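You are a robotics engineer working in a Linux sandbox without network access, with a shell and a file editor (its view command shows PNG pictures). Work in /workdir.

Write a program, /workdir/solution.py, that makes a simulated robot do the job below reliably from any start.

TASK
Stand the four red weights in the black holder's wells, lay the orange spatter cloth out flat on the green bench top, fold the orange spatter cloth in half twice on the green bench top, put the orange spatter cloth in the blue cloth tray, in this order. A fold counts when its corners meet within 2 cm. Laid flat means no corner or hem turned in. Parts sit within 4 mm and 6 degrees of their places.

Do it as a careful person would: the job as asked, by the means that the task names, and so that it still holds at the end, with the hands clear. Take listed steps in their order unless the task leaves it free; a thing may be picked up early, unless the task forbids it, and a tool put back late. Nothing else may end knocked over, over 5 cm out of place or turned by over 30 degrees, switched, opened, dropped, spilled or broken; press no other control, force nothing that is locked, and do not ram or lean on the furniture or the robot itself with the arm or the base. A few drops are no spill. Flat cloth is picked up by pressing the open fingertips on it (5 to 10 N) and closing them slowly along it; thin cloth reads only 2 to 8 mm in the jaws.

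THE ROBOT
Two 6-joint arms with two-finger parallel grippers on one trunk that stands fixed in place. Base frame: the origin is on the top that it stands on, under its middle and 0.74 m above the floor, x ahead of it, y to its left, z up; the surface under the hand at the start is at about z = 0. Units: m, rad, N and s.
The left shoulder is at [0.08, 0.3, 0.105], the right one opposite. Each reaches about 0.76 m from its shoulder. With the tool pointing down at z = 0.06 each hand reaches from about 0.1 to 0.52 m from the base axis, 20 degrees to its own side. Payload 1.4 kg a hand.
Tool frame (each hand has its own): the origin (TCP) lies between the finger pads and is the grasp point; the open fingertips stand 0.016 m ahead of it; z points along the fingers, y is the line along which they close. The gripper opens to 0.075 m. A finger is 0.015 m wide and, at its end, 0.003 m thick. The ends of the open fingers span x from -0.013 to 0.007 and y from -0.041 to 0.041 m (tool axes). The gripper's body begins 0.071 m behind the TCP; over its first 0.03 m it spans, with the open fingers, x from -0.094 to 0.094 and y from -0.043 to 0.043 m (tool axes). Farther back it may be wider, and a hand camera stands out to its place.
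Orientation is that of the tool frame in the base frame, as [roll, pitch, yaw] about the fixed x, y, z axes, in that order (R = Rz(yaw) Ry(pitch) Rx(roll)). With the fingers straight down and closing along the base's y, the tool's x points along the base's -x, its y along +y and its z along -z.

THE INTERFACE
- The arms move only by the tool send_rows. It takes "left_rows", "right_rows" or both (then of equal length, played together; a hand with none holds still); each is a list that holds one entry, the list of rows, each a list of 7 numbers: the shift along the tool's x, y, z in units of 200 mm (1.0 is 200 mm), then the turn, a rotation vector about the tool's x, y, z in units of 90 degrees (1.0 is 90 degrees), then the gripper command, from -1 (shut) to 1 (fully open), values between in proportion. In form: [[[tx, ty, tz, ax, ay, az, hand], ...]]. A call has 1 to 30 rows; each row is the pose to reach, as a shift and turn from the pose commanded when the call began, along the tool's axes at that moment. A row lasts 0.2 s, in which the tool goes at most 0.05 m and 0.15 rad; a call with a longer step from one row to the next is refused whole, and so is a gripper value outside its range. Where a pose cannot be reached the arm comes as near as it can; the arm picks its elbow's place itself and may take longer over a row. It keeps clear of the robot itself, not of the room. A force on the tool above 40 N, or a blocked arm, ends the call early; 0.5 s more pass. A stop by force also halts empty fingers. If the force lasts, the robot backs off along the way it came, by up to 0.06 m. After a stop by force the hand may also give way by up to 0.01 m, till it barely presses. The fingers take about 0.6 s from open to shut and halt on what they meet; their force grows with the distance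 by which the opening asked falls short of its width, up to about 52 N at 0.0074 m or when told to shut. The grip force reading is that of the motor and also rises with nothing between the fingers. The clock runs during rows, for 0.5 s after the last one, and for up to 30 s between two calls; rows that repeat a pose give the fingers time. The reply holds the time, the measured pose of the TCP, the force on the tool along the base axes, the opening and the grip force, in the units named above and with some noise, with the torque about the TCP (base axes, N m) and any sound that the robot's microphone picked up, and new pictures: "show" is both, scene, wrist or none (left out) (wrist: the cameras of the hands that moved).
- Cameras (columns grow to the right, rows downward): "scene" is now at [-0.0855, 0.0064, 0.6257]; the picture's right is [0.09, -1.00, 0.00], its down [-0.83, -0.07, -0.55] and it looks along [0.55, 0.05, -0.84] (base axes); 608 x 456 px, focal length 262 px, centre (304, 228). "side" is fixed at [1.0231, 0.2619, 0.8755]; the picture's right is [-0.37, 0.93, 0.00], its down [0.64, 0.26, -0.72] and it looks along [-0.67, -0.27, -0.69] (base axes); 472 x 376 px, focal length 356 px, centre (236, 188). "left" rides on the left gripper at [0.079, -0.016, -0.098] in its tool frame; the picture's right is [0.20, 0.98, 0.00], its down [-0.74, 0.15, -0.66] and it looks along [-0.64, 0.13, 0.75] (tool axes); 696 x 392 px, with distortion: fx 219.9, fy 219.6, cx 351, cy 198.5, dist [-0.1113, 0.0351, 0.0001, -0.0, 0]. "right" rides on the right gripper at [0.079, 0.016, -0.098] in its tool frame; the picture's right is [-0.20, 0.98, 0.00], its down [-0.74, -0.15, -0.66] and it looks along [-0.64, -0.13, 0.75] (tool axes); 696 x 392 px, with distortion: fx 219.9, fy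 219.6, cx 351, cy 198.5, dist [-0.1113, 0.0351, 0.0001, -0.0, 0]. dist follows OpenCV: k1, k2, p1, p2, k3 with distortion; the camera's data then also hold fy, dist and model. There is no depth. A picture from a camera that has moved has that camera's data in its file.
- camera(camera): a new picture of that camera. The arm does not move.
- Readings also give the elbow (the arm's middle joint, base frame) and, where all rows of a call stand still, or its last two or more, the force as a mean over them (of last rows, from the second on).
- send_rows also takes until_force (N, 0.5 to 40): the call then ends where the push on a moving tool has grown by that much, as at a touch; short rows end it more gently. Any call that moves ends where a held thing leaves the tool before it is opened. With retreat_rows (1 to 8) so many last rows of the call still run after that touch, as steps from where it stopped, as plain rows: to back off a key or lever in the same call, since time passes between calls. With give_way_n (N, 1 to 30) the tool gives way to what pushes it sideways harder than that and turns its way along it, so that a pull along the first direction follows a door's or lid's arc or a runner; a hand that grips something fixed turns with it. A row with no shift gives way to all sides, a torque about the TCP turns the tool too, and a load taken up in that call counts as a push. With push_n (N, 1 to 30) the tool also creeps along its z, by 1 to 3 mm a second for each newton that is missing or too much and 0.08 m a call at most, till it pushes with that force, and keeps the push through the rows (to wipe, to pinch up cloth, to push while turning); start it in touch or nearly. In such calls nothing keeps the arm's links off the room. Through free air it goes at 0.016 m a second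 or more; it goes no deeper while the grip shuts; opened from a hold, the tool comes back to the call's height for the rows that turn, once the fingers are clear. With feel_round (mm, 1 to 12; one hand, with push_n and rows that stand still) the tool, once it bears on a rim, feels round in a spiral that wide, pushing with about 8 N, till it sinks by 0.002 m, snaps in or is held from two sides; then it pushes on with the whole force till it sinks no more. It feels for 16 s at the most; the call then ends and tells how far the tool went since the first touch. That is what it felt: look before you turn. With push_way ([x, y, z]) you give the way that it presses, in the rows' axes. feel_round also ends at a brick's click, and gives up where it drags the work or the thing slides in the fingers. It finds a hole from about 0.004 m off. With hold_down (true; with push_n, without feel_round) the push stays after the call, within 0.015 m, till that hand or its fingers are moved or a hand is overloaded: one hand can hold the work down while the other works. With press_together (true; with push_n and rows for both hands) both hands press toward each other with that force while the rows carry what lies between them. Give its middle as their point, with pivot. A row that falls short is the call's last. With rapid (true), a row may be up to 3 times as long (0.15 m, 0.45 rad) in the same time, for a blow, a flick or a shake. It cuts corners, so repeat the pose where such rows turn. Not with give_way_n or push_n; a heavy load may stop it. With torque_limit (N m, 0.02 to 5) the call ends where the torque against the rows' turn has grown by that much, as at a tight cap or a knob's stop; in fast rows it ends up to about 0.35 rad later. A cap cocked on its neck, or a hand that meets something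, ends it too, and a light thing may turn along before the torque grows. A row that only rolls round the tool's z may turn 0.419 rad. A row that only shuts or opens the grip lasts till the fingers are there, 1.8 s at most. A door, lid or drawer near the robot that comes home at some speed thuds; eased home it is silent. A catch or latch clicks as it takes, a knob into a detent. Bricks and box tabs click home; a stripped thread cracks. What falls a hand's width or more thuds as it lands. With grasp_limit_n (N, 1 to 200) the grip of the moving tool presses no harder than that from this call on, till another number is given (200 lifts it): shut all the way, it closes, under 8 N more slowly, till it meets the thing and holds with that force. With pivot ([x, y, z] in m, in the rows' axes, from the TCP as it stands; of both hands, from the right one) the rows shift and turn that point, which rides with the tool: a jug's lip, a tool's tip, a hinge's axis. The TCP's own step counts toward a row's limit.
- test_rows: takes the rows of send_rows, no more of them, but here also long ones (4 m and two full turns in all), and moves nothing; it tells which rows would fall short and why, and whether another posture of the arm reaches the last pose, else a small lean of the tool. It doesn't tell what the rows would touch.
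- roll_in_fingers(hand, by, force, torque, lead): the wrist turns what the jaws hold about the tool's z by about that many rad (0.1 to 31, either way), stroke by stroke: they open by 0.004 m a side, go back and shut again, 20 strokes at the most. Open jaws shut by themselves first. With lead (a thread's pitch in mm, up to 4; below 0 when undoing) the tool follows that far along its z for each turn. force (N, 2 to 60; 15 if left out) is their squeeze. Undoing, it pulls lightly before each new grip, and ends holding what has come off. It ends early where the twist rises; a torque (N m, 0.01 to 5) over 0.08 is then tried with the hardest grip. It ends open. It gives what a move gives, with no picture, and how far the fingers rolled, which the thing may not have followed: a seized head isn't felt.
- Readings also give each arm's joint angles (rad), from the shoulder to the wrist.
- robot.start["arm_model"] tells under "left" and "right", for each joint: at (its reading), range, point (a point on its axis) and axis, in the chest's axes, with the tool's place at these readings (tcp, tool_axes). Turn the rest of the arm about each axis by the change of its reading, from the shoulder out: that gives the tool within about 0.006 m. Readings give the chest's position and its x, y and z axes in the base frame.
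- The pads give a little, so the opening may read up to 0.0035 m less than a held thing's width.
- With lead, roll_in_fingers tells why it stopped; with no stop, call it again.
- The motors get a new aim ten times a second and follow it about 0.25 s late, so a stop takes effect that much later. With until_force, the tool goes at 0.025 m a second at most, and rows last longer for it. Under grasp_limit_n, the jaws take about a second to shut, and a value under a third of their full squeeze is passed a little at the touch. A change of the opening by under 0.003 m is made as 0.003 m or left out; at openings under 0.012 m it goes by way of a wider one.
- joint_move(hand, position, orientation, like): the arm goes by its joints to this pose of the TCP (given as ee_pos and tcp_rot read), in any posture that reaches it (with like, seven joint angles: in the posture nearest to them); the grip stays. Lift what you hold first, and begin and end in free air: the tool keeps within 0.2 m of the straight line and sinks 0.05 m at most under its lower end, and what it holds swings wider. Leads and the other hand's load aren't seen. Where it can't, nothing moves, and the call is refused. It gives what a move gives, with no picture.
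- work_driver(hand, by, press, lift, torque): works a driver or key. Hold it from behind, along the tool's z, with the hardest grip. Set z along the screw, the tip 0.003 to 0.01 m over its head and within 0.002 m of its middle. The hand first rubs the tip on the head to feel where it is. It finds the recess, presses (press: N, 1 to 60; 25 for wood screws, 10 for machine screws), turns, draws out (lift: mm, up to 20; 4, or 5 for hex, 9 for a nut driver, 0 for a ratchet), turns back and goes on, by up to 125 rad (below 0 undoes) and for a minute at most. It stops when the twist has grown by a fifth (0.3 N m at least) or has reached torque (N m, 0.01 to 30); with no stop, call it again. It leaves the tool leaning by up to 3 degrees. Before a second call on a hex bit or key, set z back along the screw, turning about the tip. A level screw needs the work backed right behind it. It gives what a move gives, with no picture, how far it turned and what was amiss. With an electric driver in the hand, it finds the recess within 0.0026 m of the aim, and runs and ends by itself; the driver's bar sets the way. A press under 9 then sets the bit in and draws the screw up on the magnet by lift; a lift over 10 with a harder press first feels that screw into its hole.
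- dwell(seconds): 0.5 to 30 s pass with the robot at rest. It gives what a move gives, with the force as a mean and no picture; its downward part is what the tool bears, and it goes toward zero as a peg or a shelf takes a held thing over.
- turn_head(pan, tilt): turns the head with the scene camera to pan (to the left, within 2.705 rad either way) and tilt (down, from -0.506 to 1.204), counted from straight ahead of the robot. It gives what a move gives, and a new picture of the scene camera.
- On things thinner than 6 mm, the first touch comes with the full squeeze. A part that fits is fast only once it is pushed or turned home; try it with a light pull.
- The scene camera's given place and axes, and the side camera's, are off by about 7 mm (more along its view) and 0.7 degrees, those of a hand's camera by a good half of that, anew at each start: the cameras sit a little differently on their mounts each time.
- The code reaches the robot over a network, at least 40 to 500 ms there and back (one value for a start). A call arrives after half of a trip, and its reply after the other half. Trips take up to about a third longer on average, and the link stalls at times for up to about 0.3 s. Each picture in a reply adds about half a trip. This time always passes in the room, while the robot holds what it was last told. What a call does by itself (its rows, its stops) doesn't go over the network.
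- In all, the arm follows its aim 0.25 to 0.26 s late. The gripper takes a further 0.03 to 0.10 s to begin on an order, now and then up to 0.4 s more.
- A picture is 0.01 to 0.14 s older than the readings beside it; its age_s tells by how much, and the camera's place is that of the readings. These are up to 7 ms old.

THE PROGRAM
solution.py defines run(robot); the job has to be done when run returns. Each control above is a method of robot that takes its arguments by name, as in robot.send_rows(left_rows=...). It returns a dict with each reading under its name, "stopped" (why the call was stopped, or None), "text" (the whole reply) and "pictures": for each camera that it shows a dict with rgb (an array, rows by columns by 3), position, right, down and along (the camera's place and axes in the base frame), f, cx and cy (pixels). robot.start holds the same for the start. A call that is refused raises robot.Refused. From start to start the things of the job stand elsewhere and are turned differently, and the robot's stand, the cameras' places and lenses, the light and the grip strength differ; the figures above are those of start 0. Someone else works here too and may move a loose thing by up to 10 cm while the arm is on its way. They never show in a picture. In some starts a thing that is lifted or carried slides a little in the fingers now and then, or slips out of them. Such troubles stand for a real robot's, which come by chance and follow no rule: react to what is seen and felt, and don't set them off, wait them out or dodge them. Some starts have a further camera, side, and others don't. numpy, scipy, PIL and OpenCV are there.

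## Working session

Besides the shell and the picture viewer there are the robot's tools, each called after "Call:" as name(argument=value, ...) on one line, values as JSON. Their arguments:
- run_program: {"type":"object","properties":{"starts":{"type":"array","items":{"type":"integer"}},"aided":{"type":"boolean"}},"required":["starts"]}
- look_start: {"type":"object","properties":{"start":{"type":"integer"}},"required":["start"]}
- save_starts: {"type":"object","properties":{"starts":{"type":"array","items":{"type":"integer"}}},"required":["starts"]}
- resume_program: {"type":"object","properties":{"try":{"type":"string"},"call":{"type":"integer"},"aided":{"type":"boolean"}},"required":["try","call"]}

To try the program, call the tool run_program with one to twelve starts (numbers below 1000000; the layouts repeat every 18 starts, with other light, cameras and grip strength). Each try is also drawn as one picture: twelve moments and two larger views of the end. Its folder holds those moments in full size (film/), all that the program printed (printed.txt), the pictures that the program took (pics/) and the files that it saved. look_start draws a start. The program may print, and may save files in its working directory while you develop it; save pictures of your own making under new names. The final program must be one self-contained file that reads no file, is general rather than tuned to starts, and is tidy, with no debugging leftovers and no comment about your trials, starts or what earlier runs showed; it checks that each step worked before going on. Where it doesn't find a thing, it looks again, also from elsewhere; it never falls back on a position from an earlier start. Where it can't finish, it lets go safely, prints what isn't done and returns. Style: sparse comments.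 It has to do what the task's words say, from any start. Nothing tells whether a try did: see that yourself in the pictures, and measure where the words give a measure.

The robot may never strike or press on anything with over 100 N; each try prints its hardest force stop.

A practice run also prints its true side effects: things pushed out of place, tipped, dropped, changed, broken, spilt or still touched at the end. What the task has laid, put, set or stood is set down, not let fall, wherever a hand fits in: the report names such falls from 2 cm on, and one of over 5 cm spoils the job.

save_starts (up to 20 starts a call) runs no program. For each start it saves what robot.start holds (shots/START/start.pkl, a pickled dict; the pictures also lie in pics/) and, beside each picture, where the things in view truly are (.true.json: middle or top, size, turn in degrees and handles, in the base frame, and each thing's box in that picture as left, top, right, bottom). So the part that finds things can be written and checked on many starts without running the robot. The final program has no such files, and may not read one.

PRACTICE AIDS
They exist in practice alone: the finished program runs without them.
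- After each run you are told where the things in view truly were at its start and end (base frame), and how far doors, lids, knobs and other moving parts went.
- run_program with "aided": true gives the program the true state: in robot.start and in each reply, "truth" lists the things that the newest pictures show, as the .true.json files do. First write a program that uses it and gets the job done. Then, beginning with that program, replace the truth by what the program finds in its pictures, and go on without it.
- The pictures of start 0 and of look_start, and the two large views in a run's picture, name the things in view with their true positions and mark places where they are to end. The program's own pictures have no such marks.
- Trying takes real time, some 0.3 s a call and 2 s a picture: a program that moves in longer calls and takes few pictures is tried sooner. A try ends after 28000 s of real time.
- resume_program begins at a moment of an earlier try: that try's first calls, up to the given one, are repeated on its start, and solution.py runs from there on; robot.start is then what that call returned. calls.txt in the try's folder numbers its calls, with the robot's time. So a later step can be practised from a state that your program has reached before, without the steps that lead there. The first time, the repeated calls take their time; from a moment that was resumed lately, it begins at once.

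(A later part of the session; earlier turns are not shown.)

```bash
cd /workdir; wc -l src/*.py; cat src/6_cloth.py
```

```text
  357 src/1_core.py
  272 src/2_vision.py
  100 src/2_vision_cloth.py
  171 src/3_setup.py
  284 src/4_weights.py
  201 src/5_hands.py
  446 src/6_cloth.py
   22 src/7_main.py
 1853 total


# ---------------------------------------------------------------- the cloth

HALF, NEARLY_OPEN = CLOTH_SIDE / 2, .55 * CLOTH_SIDE ** 2
WHOLE_RANGE = CLOTH_SIDE - .016, CLOTH_SIDE + .018
FOLDED_RANGE, PACKET_RANGE = (HALF - .035, HALF + .014), (HALF - .04, HALF + .025)
ONE_RIDGE = .0028  # a pinch that is thicker holds more than one layer

Grip = namedtuple('Grip', 'cost tip inward offset axes')


class Cloth:
    """Spreads, folds and stows the cloth; a picture after each step decides what comes next."""

    def __init__(self, rig, bench):
        self.rig, self.bench, self.hands = rig, bench, Hands(rig)
        self.folds = 0
        self.shortcuts = self.shifts = self.turned_corners = self.mishaps = 0
        self.missed, self.closed_side = [], np.pi

    def put_away(self):
        for _ in range(60):
            view, patch = self.find()
            sheet = Sheet(view, patch)
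            if self.folds == 2 and self.is_stowed(sheet):
                return
            try:
                self.advance(patch, sheet)
                self.mishaps = 0
            except Stopped:
                self.mishaps += 1
                self.set_down()
        raise Unfinished('the cloth does not lie folded twice in the tray')

    def find(self):
        """The whole tray is in view only while its arm stretches out behind."""
        for heading in 1.45, 1., 1.9:
            self.rig.park(*self.rig.arms, heading=heading)
            if self.folds == 2:
                self.rig.park(self.bench.tray_arm, heading=heading + .6, reach=.37)
            view = self.bench.survey()
            for arm in self.rig.arms:
                arm.obstacles = self.bench.obstacles
            patch = Patch(view)
            if patch.area > .004 and (self.bench.tray_seen or self.folds < 2):
                return view, patch
        raise Unfinished('the cloth or the tray is not to be seen on the bench')

    def is_stowed(self, sheet):
        """A packet that will go no further in may lean on the rim."""
        return self.is_packet(sheet) and outside(self.bench.tray, .06 if self.shifts < 3 else .09, sheet.centre) < 0

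    def is_packet(self, sheet):
        if self.bench.in_tray(sheet.centre):
            return self.shifts < 5 and sheet.measures(PACKET_RANGE, PACKET_RANGE, .025)
        return sheet.measures(FOLDED_RANGE, FOLDED_RANGE, .022)

    def advance(self, patch, sheet):
        if self.mishaps >= 4:
            self.folds = self.shifts = self.mishaps = 0
            self.spread(patch)
        elif sheet.measures(WHOLE_RANGE, WHOLE_RANGE, .016):
            self.folds = 0
            if not self.shift(sheet) and not self.fold(sheet):
                self.spread(patch)
        elif self.folds and sheet.is_about(FOLDED_RANGE, WHOLE_RANGE, .018):
            self.folds = 1
            if not self.turn_strip(sheet):
                self.fold(sheet)
        elif self.folds == 2 and self.is_packet(sheet):
            self.closed_side = nearest_side(sheet.yaw, self.closed_side)
            if self.bench.in_tray(sheet.centre) or not self.line_up(sheet):
                self.stow(sheet)
        elif self.overhangs(patch) and self.shifts < 2:
            self.shifts += 1
            self.draw_back(patch)
        else:
            self.folds = self.shifts = 0
            self.spread(patch)

    def set_down(self):
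        """After a mishap, lays what is still held back on the bench."""
        rig, hands = self.rig, self.hands
        held = [arm for arm in rig.arms if hands.holds(arm)]
        aloft = any(arm.pose[0][2] > .07 or arm.pose[0][0] > self.bench.edge for arm in held)
        keeper = max(held, key=lambda arm: -abs(arm.base[1] - self.place[1])) if aloft else None
        others = [arm for arm in rig.arms if arm is not keeper]
        rig.rise(*others)
        if keeper:
            rig.park(*others)
            hands.roll[keeper] = np.clip(-keeper.q[5] * keeper.axes[5] @ keeper.tcp_axes[:, 2], -1.6, 1.6)
            try:
                hands.carry({keeper: (at(self.place + [.08, 0], .42), None)},
                            {keeper: (np.array([.24, self.place[1] + .04 * keeper.side, .035]), None)}, pace=.03)
                hands.let_go(keeper)
            except Stopped:
                rig.rise(keeper)
        rig.park(*rig.arms)

    @property
    def place(self):
        """Where the middle of the flat cloth belongs."""
        return np.array([self.bench.edge - HALF - .025, np.clip(0., *self.bench.lane(HALF + .035))])

    def shift(self, sheet):
        """Slides the flat cloth to its place, unless it is there or will not come nearer."""
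        off = norm(sheet.corners - square(self.place, 0., CLOTH_SIDE)).max()
        tight = self.bench.room(sheet.corners) < 0 or sheet.corners[:, 0].max() > self.bench.edge - .004
        if off < (.02 if tight or self.mishaps else .08) or self.shifts >= 2:
            self.shifts = 0
            return False
        self.shifts += 1
        self.draw(at(sheet.centre, sheet.yaw), at(self.place, 0.))
        return True

    def draw(self, pose, goal):
        """Both hands press on near the hem that goes first."""
        way = 1 if goal[0] > pose[0] + .01 else -1
        spots = np.array([(way * (HALF - inset), aside) for inset in (.05, .075, .1, .13) for aside in (.11, .06, .16)])
        self.hands.slide({arm: self.hands.stroke(arm, np.array([pose, goal]), spots * [1, arm.side]) for arm in self.rig.arms})

    # -------- spreading

    def spread(self, patch):
        """Lays the cloth out by two neighbouring corners, which mostly come by way of two opposite ones."""
        hands, (x, y) = self.hands, self.place
        hem, diagonal = self.open_corners(patch)
        self.shortcuts = self.shortcuts + 1 if hem or diagonal else 0
        if hem:
            self.take(hem)
        else:
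            self.take_apex(*self.take_opposite(patch, diagonal))
        span = hands.stretch(x - .02, y, .42)
        if not .72 * CLOTH_SIDE < span < 1.07 * CLOTH_SIDE:
            raise Stopped('these are not neighbouring corners')
        self.lay_out(span - .005)

    def grip_near(self, arm, tip, inward, flat):
        """The best pinch at a tip. A flat corner creases best alongside a hem; after a miss the other way is tried."""
        misses = sum(norm(tip - other) < .03 for other in self.missed)
        flat, deeper, options = flat != misses % 2, .005 * min(3, misses), []
        for twist in np.pi * arm.side * np.array((.25, .75) if flat else (0., 1.)):
            ridge = np.sign(np.cos(twist)) * towards(bearing(inward) + twist)
            offset = (.041 + deeper) * inward - .012 * ridge if flat else (.035 + deeper) * inward
            cost, axes = self.hands.stance(arm, tip + offset, bearing(inward) + twist, .15 if flat else .6)
            fingers = tip + offset + np.outer([-.03, 0, .03], across(ridge))
            walls = min(outside(self.bench.holder, HOLDER.top[0], fingers).min(), self.bench.edge + .005 - fingers[:, 0].max(),
                        np.abs(outside(self.bench.tray, TRAY.top[0] - .006, fingers)).min())
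            options.append(Grip(cost + 10 * (walls < .004) + 2 * misses, tip, inward, offset, axes))
        return min(options, key=lambda grip: grip.cost)

    def open_corners(self, patch):
        """Of a cloth that lies nearly open, grips at the ends of a whole hem and of a diagonal, its neater end first."""
        hems, diagonals, grips, flaws = [], [], {}, {}
        for ahead, arm in itertools.product((1, -1), self.rig.arms) if patch.area > NEARLY_OPEN else ():
            tip, flaws[ahead, arm] = patch.corner([ahead, arm.side])
            grips[ahead, arm] = self.grip_near(arm, tip, patch.inward(tip), True)
        for (ahead, arm), (other_ahead, other) in itertools.permutations(grips, 2):
            pair = {arm: grips[ahead, arm], other: grips[other_ahead, other]}
            span, cost = norm(pair[arm].tip - pair[other].tip), pair[arm].cost + pair[other].cost
            if ahead == other_ahead and -.025 < span - CLOTH_SIDE < .03 and self.shortcuts < 2:
                hems.append((cost + 20 * abs(span - CLOTH_SIDE) - ahead, pair))
            elif other is self.apex_arm(arm) and span > 1.22 * CLOTH_SIDE and flaws[ahead, arm] < .014 and self.shortcuts < 4:
                diagonals.append((cost + 50 * flaws[ahead, arm] + 10 * (np.sqrt(2) * CLOTH_SIDE - span), pair))
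        return [min(options + [(3.5, None)], key=lambda option: option[0])[1] for options in (hems, diagonals)]

    def take_opposite(self, patch, diagonal):
        """The lowest point of a cloth that hangs by a corner is the opposite one. Gives the hand to hold on, and the span."""
        hands = self.hands
        if diagonal:
            self.take(diagonal)
            return next(iter(diagonal)), hands.stretch(*self.place, .34)
        arm = self.take_tip(patch)
        for _ in range(4):
            self.take_far_end(arm)
            span = hands.stretch(*self.place, .34)
            if span > 1.16 * CLOTH_SIDE:
                return arm, span
            hands.let_go(arm)
            self.rig.park(arm)
            arm = self.rig.other(arm)
        raise Stopped('opposite corners were not found')

    def take_tip(self, patch):
        """Of a cloth that lies nearly open, the near corners are the least likely to be twisted."""
        middle, flat = patch.points.mean(0), patch.area > NEARLY_OPEN
        tips = sorted(((fill - 2 * norm(tip - middle) + .4 * flat * tip[0], tip, patch.inward(tip)) for tip, fill in patch.tips()),
                      key=lambda option: option[0])[:5] + [(1., middle, towards(0.))]
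        options = [(rank + .08 * (arm is self.bench.holder_arm), arm, self.grip_near(arm, tip, inward, flat))
                   for rank, tip, inward in tips for arm in self.rig.arms]
        _, arm, grip = min(options, key=lambda option: option[0] + .15 * option[2].cost)
        self.take({arm: grip})
        return arm

    def take(self, grips, jaw=.04, thickest=.02):
        """Pinches just inside each tip, as the hand's own picture shows it."""
        hands = self.hands
        self.missed += [grip.tip for grip in grips.values()]
        if any(grip.axes is None for grip in grips.values()):
            raise Stopped('out of reach')
        poses = {arm: (grip.tip + grip.offset, grip.axes) for arm, grip in grips.items()}
        for arm, view in hands.hover(poses).items():
            grip = grips[arm]
            patch = Patch(view, grip.tip, (.11, .11))
            if not len(patch.points) or norm(patch.points - poses[arm][0]).min() > .02:
                raise Stopped('the cloth is not where it was')
            tips = [tip for tip, _ in patch.tips() if norm(tip - grip.tip) < .03 and patch.inward(tip) @ grip.inward > .5]
            if tips:
                tip = min(tips, key=lambda tip: norm(tip - grip.tip))
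                change = bearing(patch.inward(tip)) - bearing(grip.inward)
                poses[arm] = tip + turn(UP * change)[:2, :2] @ grip.offset, grip.axes
            hands.twist[arm] = bearing(-grip.axes[:, 0]) - bearing(grip.inward)
        hands.pinch(poses, jaw, widths=(.0003, thickest))
        del self.missed[-len(grips):]

    def take_second(self, arm, tip, patch, flat, *pinch):
        """Takes a tip while the other hand holds on; tells whether that worked."""
        rig = self.rig
        try:
            self.take({arm: self.grip_near(arm, tip, patch.inward(tip), flat)}, *pinch)
            return True
        except Stopped:
            self.hands.confirm([rig.other(arm)])
            if arm.adrift or arm.goal[0][2] < .1:
                rig.rise(arm)
                rig.park(arm)
            return False

    def take_far_end(self, arm):
        """Lets the cloth hang from one hand and draws it out along the bench; the other hand takes its end."""
        hands, bench, length = self.hands, self.bench, .55
        x = bench.edge - .04 * (arm is bench.tray_arm)
        top = np.array([x - .17, bench.off_holder(np.clip(self.place[1], -.04, .07) - .1 * arm.side, .2), .52])
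        hands.carry({arm: (at(bench.tray, .45) if bench.in_tray(arm.goal[0]) else at(.7 * arm.goal[0] + .3 * top, .22), None)})
        for attempt in range(4):
            end = np.array([x - .08, top[1] + .95 * length * arm.side, .33 * length])
            hands.carry({arm: (top, None)}, rest=4)
            hands.carry({arm: (at(top, .93 * length), None)}, {arm: (end, -arm.side * np.pi / 2)}, rest=1)
            patch = Patch(self.rig.look())
            rim = patch.rim[(end[1] - patch.rim[:, 1]) * arm.side > .18]
            if len(rim):
                tip = rim[np.argmax(norm(rim - end[:2]))]
                if self.take_second(self.rig.other(arm), tip, patch, attempt % 2):
                    return
            length = np.clip(norm(at(tip, 0) - end) if len(rim) else 0., .34, .55)
        raise Stopped('no second corner could be taken')

    def apex_line(self, arm):
        return self.bench.off_holder(arm.side * (max(arm.side * self.place[1], -.02) - .02), .29)

    def apex_arm(self, keeper):
        other = self.rig.other(keeper)
        return other if self.apex_line(other) * other.side > -.1 else keeper

    def take_apex(self, keeper, span):
        """Draws the doubled triangle in over the bench's edge; one hand lets go and takes the upper corner at its apex."""
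        hands, edge, arm = self.hands, self.bench.edge, self.apex_arm(keeper)
        y, span = self.apex_line(arm), min(span - .005, .495)
        hands.carry_both([(edge - .03, .33), (edge + .035, .28), (edge + .035, .19)], y, span, pace=.03, rest=2)
        hands.carry_both([(edge - .06, .12), (.25, .1)], y, span, pace=.03)
        hands.carry({arm: (np.array([.23, y + .11 * arm.side, .04]), None)})
        hands.let_go(arm)
        self.rig.park(arm)
        for jaw in .04, .03, .024, .03:
            patch = Patch(self.rig.look())
            rim = patch.rim[(np.abs(patch.rim[:, 1] - y) < .2) & (norm(patch.rim - self.rig.other(arm).goal[0][:2]) > .22)]
            if len(rim) and self.take_second(arm, rim[np.argmax(rim[:, 0])], patch, True, jaw, ONE_RIDGE):
                return
        raise Stopped('the third corner could not be taken')

    def lay_out(self, span):
        """Swings the lower hem in and lays the cloth away from it, so that the held corners drop over the bench's edge."""
        hands, edge, y = self.hands, self.bench.edge, self.place[1]
        x = max(edge - .335, .24)
        swing = [(x + .08, .435), (x + .04, .44), (x, .44), (x, .41), (x + .02, .37)]
        for attempt in range(3):
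            down = np.linspace((x + .05, .33), (edge - .01, .08), 11), np.linspace((edge, .065), (edge + .07 - .02 * attempt, .035), 4)
            hands.carry_both([(x + .12, .435)], y, span, .7, pace=.025, rest=4)
            hands.carry_both(np.vstack([swing, *down]), y, span, .7, pace=.06, rapid=True, rest=1)
            patch = Patch(self.rig.look(), (edge - .25, y), (.24, .35))
            if patch.area > .25 * CLOTH_SIDE ** 2:
                hem = self.near_hem(patch, y)
                if hem.max() < edge - .285 or attempt and np.median(hem) < edge - .265 and patch.area > .5 * CLOTH_SIDE ** 2:
                    return hands.let_go(*self.rig.arms)
        raise Stopped('the cloth has not opened')

    @staticmethod
    def near_hem(patch, y):
        return np.array([patch.points[np.abs(patch.points[:, 1] - y - aside) < .004, 0].min(initial=1.)
                         for aside in np.linspace(-.12, .12, 13)])

    def overhangs(self, patch):
        at_edge = patch.rim[patch.rim[:, 0] > self.bench.edge - .008, 1]
        return patch.area > .4 * CLOTH_SIDE ** 2 and len(at_edge) > 0 and np.ptp(at_edge) > .2

    def draw_back(self, patch):
        y = np.percentile(patch.points[:, 1], [3, 97]).mean()
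        hem = self.near_hem(patch, y)
        yaw = np.clip(np.median(hem[:7] - hem[6:]) / .12, -.2, .2)
        self.draw(np.array([np.percentile(hem, 60) + HALF, y, yaw]), at(self.place - [.015, 0], 0.))

    # -------- folding: lifted by its middle line, the cloth hangs with its corners together

    def fold(self, sheet):
        """Folds the cloth across its yaw, unless the hands' pictures show a corner turned in."""
        hands, grips = self.hands, {}
        least = hands.least_lean(sheet.widths.mean())
        for arm in self.rig.arms:
            point = self.side_middle(arm, sheet)
            grips[arm] = point, hands.upright(arm, point, sheet.yaw - arm.side * np.pi / 2, least)
        views = hands.hover({arm: (point + [0, .012 * arm.side], R) for arm, (point, R) in grips.items()})
        for arm, (point, R) in grips.items():
            grips[arm] = point - sheet.drift(views[arm], self.bench.boxes), R
        if not self.folds and max(sheet.turned_in(views[arm], k + arm.side + 1)
                                  for arm in views for k in (0, 1)) > .0125 + .002 * self.turned_corners:
            self.turned_corners += 1
            return False
        jaw, force = (OPEN, 15.) if self.folds else (.05, 40.)
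        hands.pinch(grips, jaw, (force,), (.0003, .008), lambda gathered: self.misses(sheet, gathered))
        left, right = map(hands.standing, self.rig.arms)
        span, middle = norm(left - right) + .01, (left + right) / 2
        hands.together(hands.abreast(at(middle + [.02, 0], .12), sheet.yaw, span, 0., .02),
                       hands.abreast(at(middle + [.05, 0], .27), 0., span, .3))
        self.folds, self.closed_side, self.shortcuts = self.folds + 1, np.pi, 0
        self.lay_fold(span, middle[1])
        return True

    def side_middle(self, arm, sheet):
        """Doubled cloth is pinched a little beyond its middle, since the far half gains length as it is laid down."""
        right, left = sheet.corners[:2].mean(0), sheet.corners[2:].mean(0)
        middle, bow = (left, sheet.bows[2]) if arm.side > 0 else (right, sheet.bows[0])
        return middle + arm.side * (.018 - bow) * unit(right - left) + .0015 * self.folds * towards(sheet.yaw)

    def misses(self, sheet, gathered):
        """How far the fingertips stand from the middle between the hems; once they have gathered cloth, only lengthwise."""
        view, way = self.rig.look(), towards(sheet.yaw)
        sheet = sheet.gathered(view, gathered)
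        points = {arm: self.hands.standing(arm, view) for arm in self.rig.arms}
        misses = {arm: self.side_middle(arm, sheet) - point for arm, point in points.items() if point is not None}
        return {arm: miss @ way * way if gathered else miss for arm, miss in misses.items()}

    def lay_fold(self, span, y):
        """Draws the hanging halves in over the bench's edge, which keeps their hems from turning under."""
        hands, edge = self.hands, self.bench.edge

        def steps(*path):
            return [hands.abreast([edge + x, y, z], 0., span, tilt, pace) for x, z, tilt, pace in path]

        hands.together(*steps((-.075, .27, .5, .03), (.035, .25, .7, .03), (.04, .13, .7, .03)), rest=2)
        hands.together(*steps((-.025, .05, .7, .02), (-.115, .035, .6, .02), (-.235, .025, .5, .02), (-.265, .02, .5, .01)), rest=1)
        away = steps((-.295, .028, .5, .008), (-.295, .07, .5, .04))
        self.rig.move({arm: [Step(jaw=arm.width * 2.5 + .01), *(step[arm] for step in away)] for arm in self.rig.arms}, rest=0)

    def turn_strip(self, sheet):
        """Turns the strip lengthwise, unless it lies so; the hands then stand abreast for the second fold too."""
        rig, hands, bench = self.rig, self.hands, self.bench
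        axis = (sheet.yaw + np.pi / 2 * (sheet.widths[0] > sheet.depths[0])) % np.pi
        if np.sin(axis) < .2 + .1 * self.shifts and sheet.corners[:, 0].max() < bench.edge + .005 * self.shifts:
            self.shifts = 0
            return False
        self.shifts += 1
        options, shares = [], np.linspace(0, 1, 9)[:, None]
        for far, ahead, aside in itertools.product(rig.arms, (0., .03), (0., .025, -.025)):
            start = at(sheet.centre, axis - np.pi * (far is rig.right))
            goal = np.array([self.place[0], np.clip(-.05 * far.side, *bench.lane(HALF / 2 + .035, .07)), 0.])
            path = start + shares * (goal - start) + np.sin(np.pi * shares) * [ahead, aside, 0]
            room = min(bench.room(cloth_outline(square(pose, pose[2], (CLOTH_SIDE, HALF)))[1][:, :2]) for pose in path[1:])
            options.append((abs(start[2]) + ahead + abs(aside) - 30 * min(room, .008) + 30 * goal[1] * far.side, far, path))
        for _, far, path in sorted(options, key=lambda option: option[0]):
            strokes = {far: hands.stroke(far, path, [(.12, 0.), (.1, 0.), (.08, 0.)]),
                       rig.other(far): hands.stroke(rig.other(far), path, [(-.13, 0.), (-.11, 0.), (-.09, 0.)], .4)}
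            if all(strokes.values()):
                break
        hands.slide(strokes)
        return True

    # -------- into the tray

    @property
    def way_in(self):
        return nearest_side(self.bench.tray[2], self.bench.tray_arm.side * np.pi / 2)

    def line_up(self, sheet):
        """Turns and slides the packet till its last fold faces the tray squarely, unless it does."""
        bench, arm, way = self.bench, self.bench.tray_arm, towards(self.way_in)
        angle, options = wrap(self.way_in - self.closed_side), []
        for back, aside in itertools.product((.3, .33, .36), (0., .03, .06)):
            goal = bench.tray[:2] - back * way
            goal[0] = np.clip(goal[0], .24, bench.edge - .14)
            path = np.linspace(at(sheet.centre, 0.), at(goal, angle), 7)
            path[:, 1] -= arm.side * aside * np.sin(np.linspace(0, np.pi, 7))
            room = min(bench.room(cloth_outline(square(pose, pose[2] + sheet.yaw, HALF + .015))[1][:, :2]) for pose in path[1:])
            options.append((back + aside - 20 * min(room, .005), path))
        paths = [path for _, path in sorted(options, key=lambda option: option[0])]
        off = paths[0][-1, :2] - sheet.centre
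        if abs(angle) < .15 and abs(off @ across(way)) < .03 and abs(off @ way) < .07 or self.shifts >= 3:
            self.shifts = 0
            return False
        self.shifts += 1
        self.hands.slide({arm: next(filter(None, (self.hands.stroke(arm, path, [(0., 0.)]) for path in paths)), None)}, OPEN)
        self.closed_side += angle
        return True

    def stow(self, sheet):
        """Draws the packet in by its last fold, which wraps all layers; a ridge along the pull keeps them from shifting."""
        rig, hands, bench, arm = self.rig, self.hands, self.bench, self.bench.tray_arm
        lead, way = towards(self.closed_side), towards(self.way_in)
        front = sheet.corners[np.argsort(sheet.corners @ lead)[2:]].mean(0)
        point, inside = front - .022 * lead, bench.in_tray(sheet.centre)
        skew = self.hauling_skew((point, self.closed_side), *((bench.tray[:2] + ahead * way, self.way_in) for ahead in (-.15, .082)))

        def step(point, heading, height, tilt=0., pace=.02):
            upright = hands.upright(arm, point, heading + skew)
            options = [turn(at(across(towards(heading)), 0) * -less) @ upright for less in np.linspace(tilt, 0, 4)]
            R = next((R for R in options if arm.reaches(hands.touching(point, R, height), R)), upright)
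            return Step(hands.touching(point, R, height), R, press=0., pace=pace)

        def steps_in(*path):
            return [step(bench.tray[:2] + ahead * towards(self.way_in), self.way_in, *rest) for ahead, *rest in path]

        R = step(point, self.closed_side, 0.).R
        view = hands.hover({arm: (point, R)}, .06)[arm]
        point = point - sheet.drift(view, bench.boxes)
        hands.pinch({arm: (point, R)}, OPEN, (20.,))
        steps, higher = [step(point + .01 * lead, self.closed_side, .05, .2, .01)], 0.
        for ahead in () if inside else (-.16, -.11, -.04):
            tray = bench.tray
            rig.go(arm, *steps, *steps_in((ahead, .075 + higher, .3)))
            hands.confirm([arm])
            bench.survey()
            steps, higher = [], min(higher + .03 * (norm(bench.tray[:2] - tray[:2]) > .006), .09)
        rig.go(arm, *steps, *steps_in((.045, .05, .3), (.074, .02, .1), (.082, .006, 0., .006)), Step(press=7., rows=2))
        hands.confirm([arm])
        rig.grip([arm], np.linspace(.012, OPEN, 5), 200.)
        rig.go(arm, Step(press=0.), Step(arm.goal[0] + .06 * UP, pace=.015))
        self.closed_side, self.shifts = self.way_in, self.shifts + 1

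    def hauling_skew(self, *poses):
        """The least turn of the hand against the pull, forwards or backwards, that lets it reach each point and heading."""
        for skew, flip in itertools.product(sorted(np.arange(-.6, .65, .1), key=abs), (0., np.pi)):
            with suppress(Stopped):
                for point, heading in poses:
                    self.hands.upright(self.bench.tray_arm, point, heading + skew + flip)
                return skew + flip
        raise Stopped('out of reach')
```

```bash
cd /workdir; cat src/5_hands.py src/7_main.py
```

```text
# ---------------------------------------------------------------- handling cloth

PRESS = 10.


class Hands:
    """Pinching, carrying and letting go of cloth."""

    def __init__(self, rig):
        self.rig = rig
        self.roll = {}
        self.twist = {}  # a held corner: from the way in which the cloth leaves the fingers to the hand's heading

    @staticmethod
    def holds(arm):
        return arm.jaw == 0 and arm.width > .0002

    @staticmethod
    def toe(R):
        """The lowest point of the fingers' ends, from the TCP."""
        return R @ [.001 - .006 * np.clip(R[2, 0] / .08, -1, 1), 0., TIP]

    def touching(self, point, R, height=0.):
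        return at(point, height) - self.toe(R)

    def can_touch(self, arm, point, R):
        clear = min(norm(point), norm(point - arm.base)) > .155 and norm(point - self.rig.other(arm).base) > .19
        return clear and all(arm.reaches(self.touching(point, R, height), R) for height in (0., .04))

    def stance(self, arm, point, wanted, slack):
        """Cost and axes of a hand of about this heading, with both fingertips on the bench and some reach to spare."""
        options = []
        for heading in wanted + np.arange(-slack, slack + .01, .15):
            outward = np.cos(heading - arm.heading(point))
            if outward > -.4:
                options += [(abs(heading - wanted) + .6 * abs(lean) + .1 * (1 - outward) + .5 * (not spare), spare, heading,
                             lean * np.sign(outward)) for lean in np.arange(-.4, .75, .1) for spare in (0., .025)]
        for cost, spare, heading, lean in sorted(options):
            R = tool(heading, lean)
            if self.can_touch(arm, point + spare * unit(point - arm.base), R) and self.can_touch(arm, point, R):
                return cost, R
        return np.inf, None

    def upright(self, arm, point, heading, least=-.6):
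        """The least leaning axes with which the fingertips touch a point."""
        for lean in sorted(np.arange(least, .75, .1), key=abs):
            if self.can_touch(arm, point, tool(heading, lean)):
                return tool(heading, lean)
        raise Stopped('out of reach')

    @staticmethod
    def nearest_axes(arm, p, roll):
        """The tool's axes at p with the least lean and about this roll."""
        leans = np.arange(-.6, 1.9, .07)
        leans = leans[np.argsort(np.abs(leans - max(0., 3 * p[2] - .35) - .01))]
        for wanted in (roll, np.copysign(1.1, roll)):
            for lean in leans:
                R = tool(arm.heading(p), lean, wanted)
                if arm.reaches(p, R):
                    return R
        return tool(arm.heading(p), np.clip(3 * p[2] + .5, 0, 1.4), np.clip(roll, -1.4, 1.4))

    def hover(self, grips, height=.05):
        """Brings the open hands over their grips, each a point and the tool's axes; gives their pictures."""
        self.rig.move({arm: self.rig.route(arm, self.touching(point, R, height), R)[:-1]
                       + [Step(self.touching(point, R, height), R, OPEN)] for arm, (point, R) in grips.items()}, look=True)
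        return self.rig.views

    def standing(self, arm, view=None):
        """The point between the pressed fingertips: by the readings, or by the nearer finger in a scene picture."""
        p, R = arm.pose
        point, way = (p + self.toe(R))[:2], unit(R[:2, 1]) * np.sign(R[0, 1])
        if view is None:
            return point
        toe = find_toe(view, point - (arm.jaw / 2 + .003) * way, way)
        return None if toe is None else toe + (arm.jaw / 2 + .004) * way

    def press_on(self, aims, jaw):
        self.rig.move({arm: [Step(press=0.), Step(arm.goal[0] + .012 * UP)] * bool(arm.press) + [
            Step(jaw=jaw), Step(self.touching(*aim, .012), aim[1], press=0., pace=.012),
            Step(self.touching(*aim), pace=.007), Step(press=PRESS, rows=3)] for arm, aim in aims.items()})

    def settle(self, aims, jaw, misses, slack, tries):
        """Presses on again with the hands that misses() finds off their places."""
        for _ in range(tries):
            off = {arm: (aims[arm][0] + miss, aims[arm][1]) for arm, miss in misses().items()
                   if abs(miss @ aims[arm][1][:2, 1]) > slack or norm(miss) > .007}
            if not off:
                return
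            aims.update(off)
            self.press_on(off, jaw)

    def work_jaws(self, aims, jaws, force=200.):
        try:
            self.rig.grip(aims, jaws, force)
        except Stopped:
            self.rig.move({arm: [Step(self.touching(*aim), aim[1], press=PRESS), Step(rows=3)] for arm, aim in aims.items()})

    def pinch(self, grips, jaw, forces=(40., 45.), widths=(.0003, .02), misses=None):
        """Gathers a ridge between the pressed fingertips, centred by misses() at first and again halfway, since fingers slip."""
        aims, opening = dict(grips), jaw
        self.press_on(aims, jaw)
        if misses:
            self.settle(aims, jaw, lambda: misses(0.), .002, 3)
            opening = .55 * jaw
            self.work_jaws(aims, np.linspace(jaw, opening, 6)[1:])
            self.settle(aims, opening, lambda: misses(jaw - opening), .0015, 3)
        else:
            self.settle(aims, jaw, lambda: {arm: grips[arm][0] - self.standing(arm) for arm in grips}, .0035, 1)
        self.work_jaws(aims, np.arange(.016, opening - .003, .007)[::-1])
        for force in forces:
            self.work_jaws(aims, [0., 0.], force)
        if not all(widths[0] < arm.width < widths[1] for arm in grips):
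            self.work_jaws(aims, [jaw / 2, jaw])
        self.rig.move({arm: [Step(press=0.), Step(self.touching(*aim, .025), pace=.012)] for arm, aim in aims.items()}, rest=0)
        for arm, (point, R) in grips.items():
            self.roll[arm] = wrap(bearing(-R[:, 0]) - arm.heading(point))
        self.confirm(grips)

    def confirm(self, arms):
        if not all(self.holds(arm) for arm in arms):
            raise Stopped('the cloth is not in the fingers')

    def carry(self, *legs, pace=.035, rest=0, rapid=False):
        """Each leg gives each arm a place, and the bearing in which the cloth leaves its fingers there, or None."""
        plans = {arm: [] for arm in legs[0]}
        for goals in legs:
            starts = {arm: (steps[-1].p if steps else arm.goal[0], self.roll[arm]) for arm, steps in plans.items()}
            shares = np.linspace(0, 1, 2 + int(max(norm(goals[arm][0] - starts[arm][0]) for arm in goals) / .07))[1:]
            for arm, (goal, body) in goals.items():
                start, roll = starts[arm]
                if body is not None:
                    self.roll[arm] = np.clip(wrap(body + self.twist[arm] - arm.heading(goal)), -1.6, 1.6)
                path = [(start + share * (goal - start), roll + share * (self.roll[arm] - roll)) for share in shares]
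                plans[arm] += [Step(p, self.nearest_axes(arm, p, roll), press=0., pace=pace) for p, roll in path]
        self.rig.move(plans, rest=rest, rapid=rapid)
        self.confirm(plans)

    def carry_both(self, path, y, span, behind=0., **options):
        """Takes two corners abreast along a path of x and z."""
        self.carry(*({arm: (np.array([x, y + arm.side * span / 2, z]), -arm.side * (np.pi / 2 + behind))
                      for arm in self.rig.arms} for x, z in path), **options)

    def stretch(self, x, y, z):
        """Draws the hands apart until the cloth holds them back, but not so far as to skew it; gives their distance."""
        left, right = self.rig.arms
        span = np.clip(norm(left.pose[0] - right.pose[0]) - .03, .2, .475)
        self.carry_both([(x, z)], y, span)
        while span < .505:
            span = min(span + .03, .505)
            self.carry_both([(x, z)], y, span, pace=.012, rest=1)
            if span - norm(left.pose[0] - right.pose[0]) > .017:
                break
        return norm(left.pose[0] - right.pose[0])

    @staticmethod
    def least_lean(span):
        """Hands that are close together lean apart."""
        return .37 if span < .25 else -.5

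    def abreast(self, centre, yaw, span, tilt, pace=.03):
        """Steps for two hands that hold a fold across the yaw, with their fingers tilted towards it."""
        steps, line, least = {}, -across(towards(yaw)), self.least_lean(span)
        changes = sorted(itertools.product(np.arange(-.8, .85, .1), np.arange(least, least + 1.05, .1)),
                         key=lambda change: abs(change[0]) + 1.5 * abs(change[1]))
        for arm in self.rig.arms:
            p = np.array(centre) - at(arm.side * span / 2 * line, 0)
            options = [turn(at(line, 0) * (tilt + more)) @ tool(bearing(line * arm.side), lean) for more, lean in changes]
            steps[arm] = Step(p, next((R for R in options if arm.reaches(p, R)), options[0]), press=0., pace=pace)
        return steps

    def together(self, *steps, rest=0):
        self.rig.move({arm: [step[arm] for step in steps] for arm in self.rig.arms}, rest=rest)
        self.confirm(self.rig.arms)

    def let_go(self, *arms):
        self.rig.move({arm: [Step(jaw=.055, rows=4), Step(arm.goal[0] + .04 * UP - .04 * arm.goal[1][:, 2])] for arm in arms},
                      rest=0)

    def stroke(self, arm, path, spots, least_lean=-.6):
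        """Fingertip poses that follow a spot of the cloth along its path; the first of the spots that is within reach."""
        for spot, swivel in itertools.product(spots, (0., .5, -.5, 1., -1., 1.5, -1.5)):
            points = np.array([pose[:2] + turn(UP * pose[2])[:2, :2] @ spot for pose in path])
            headings = path[:, 2] - path[:, 2].mean() + arm.heading(points.mean(0)) * min(1., np.ptp(path[:, 2])) + swivel
            with suppress(Stopped):
                return [(point, self.upright(arm, point, heading, least_lean)) for point, heading in zip(points, headings)]
        return None

    def slide(self, strokes, jaw=0.):
        """Drags the cloth along the bench under the fingertips."""
        if not all(strokes.values()):
            raise Stopped('out of reach')
        plans = {}
        for arm, poses in strokes.items():
            plans[arm] = self.rig.route(arm, self.touching(*poses[0], .04), poses[0][1]) + [
                Step(jaw=jaw, rows=2), Step(self.touching(*poses[0]), pace=.01), Step(press=5., rows=2),
                *(Step(self.touching(*pose), pose[1], pace=.012) for pose in poses[1:]),
                Step(rows=2), Step(press=0.), Step(self.touching(*poses[-1], .04), pace=.02), Step(jaw=max(jaw, .02))]
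        self.rig.move(plans, rest=0)


def run(robot):
    rig = Rig(robot)
    bench = Bench(rig)
    cloth = Cloth(rig, bench)
    left_to_do = ['stand the weights in the wells', 'spread the cloth, fold it twice and put it in the tray']
    try:
        bench.calibrate()
        weights = Weights(rig, bench)
        weights.stand_all()
        left_to_do.pop(0)
        cloth.put_away()
        left_to_do = ['stand the weights in the wells again']
        weights.stand_all()
        print('Done.')
    except (Unfinished, Stopped) as problem:
        print(f'Stopped: {problem}. Not done: {"; ".join(left_to_do)}.')
        try:
            cloth.set_down()
        except Stopped as problem:
            print(f'The hands could not be parked: {problem}.')
```

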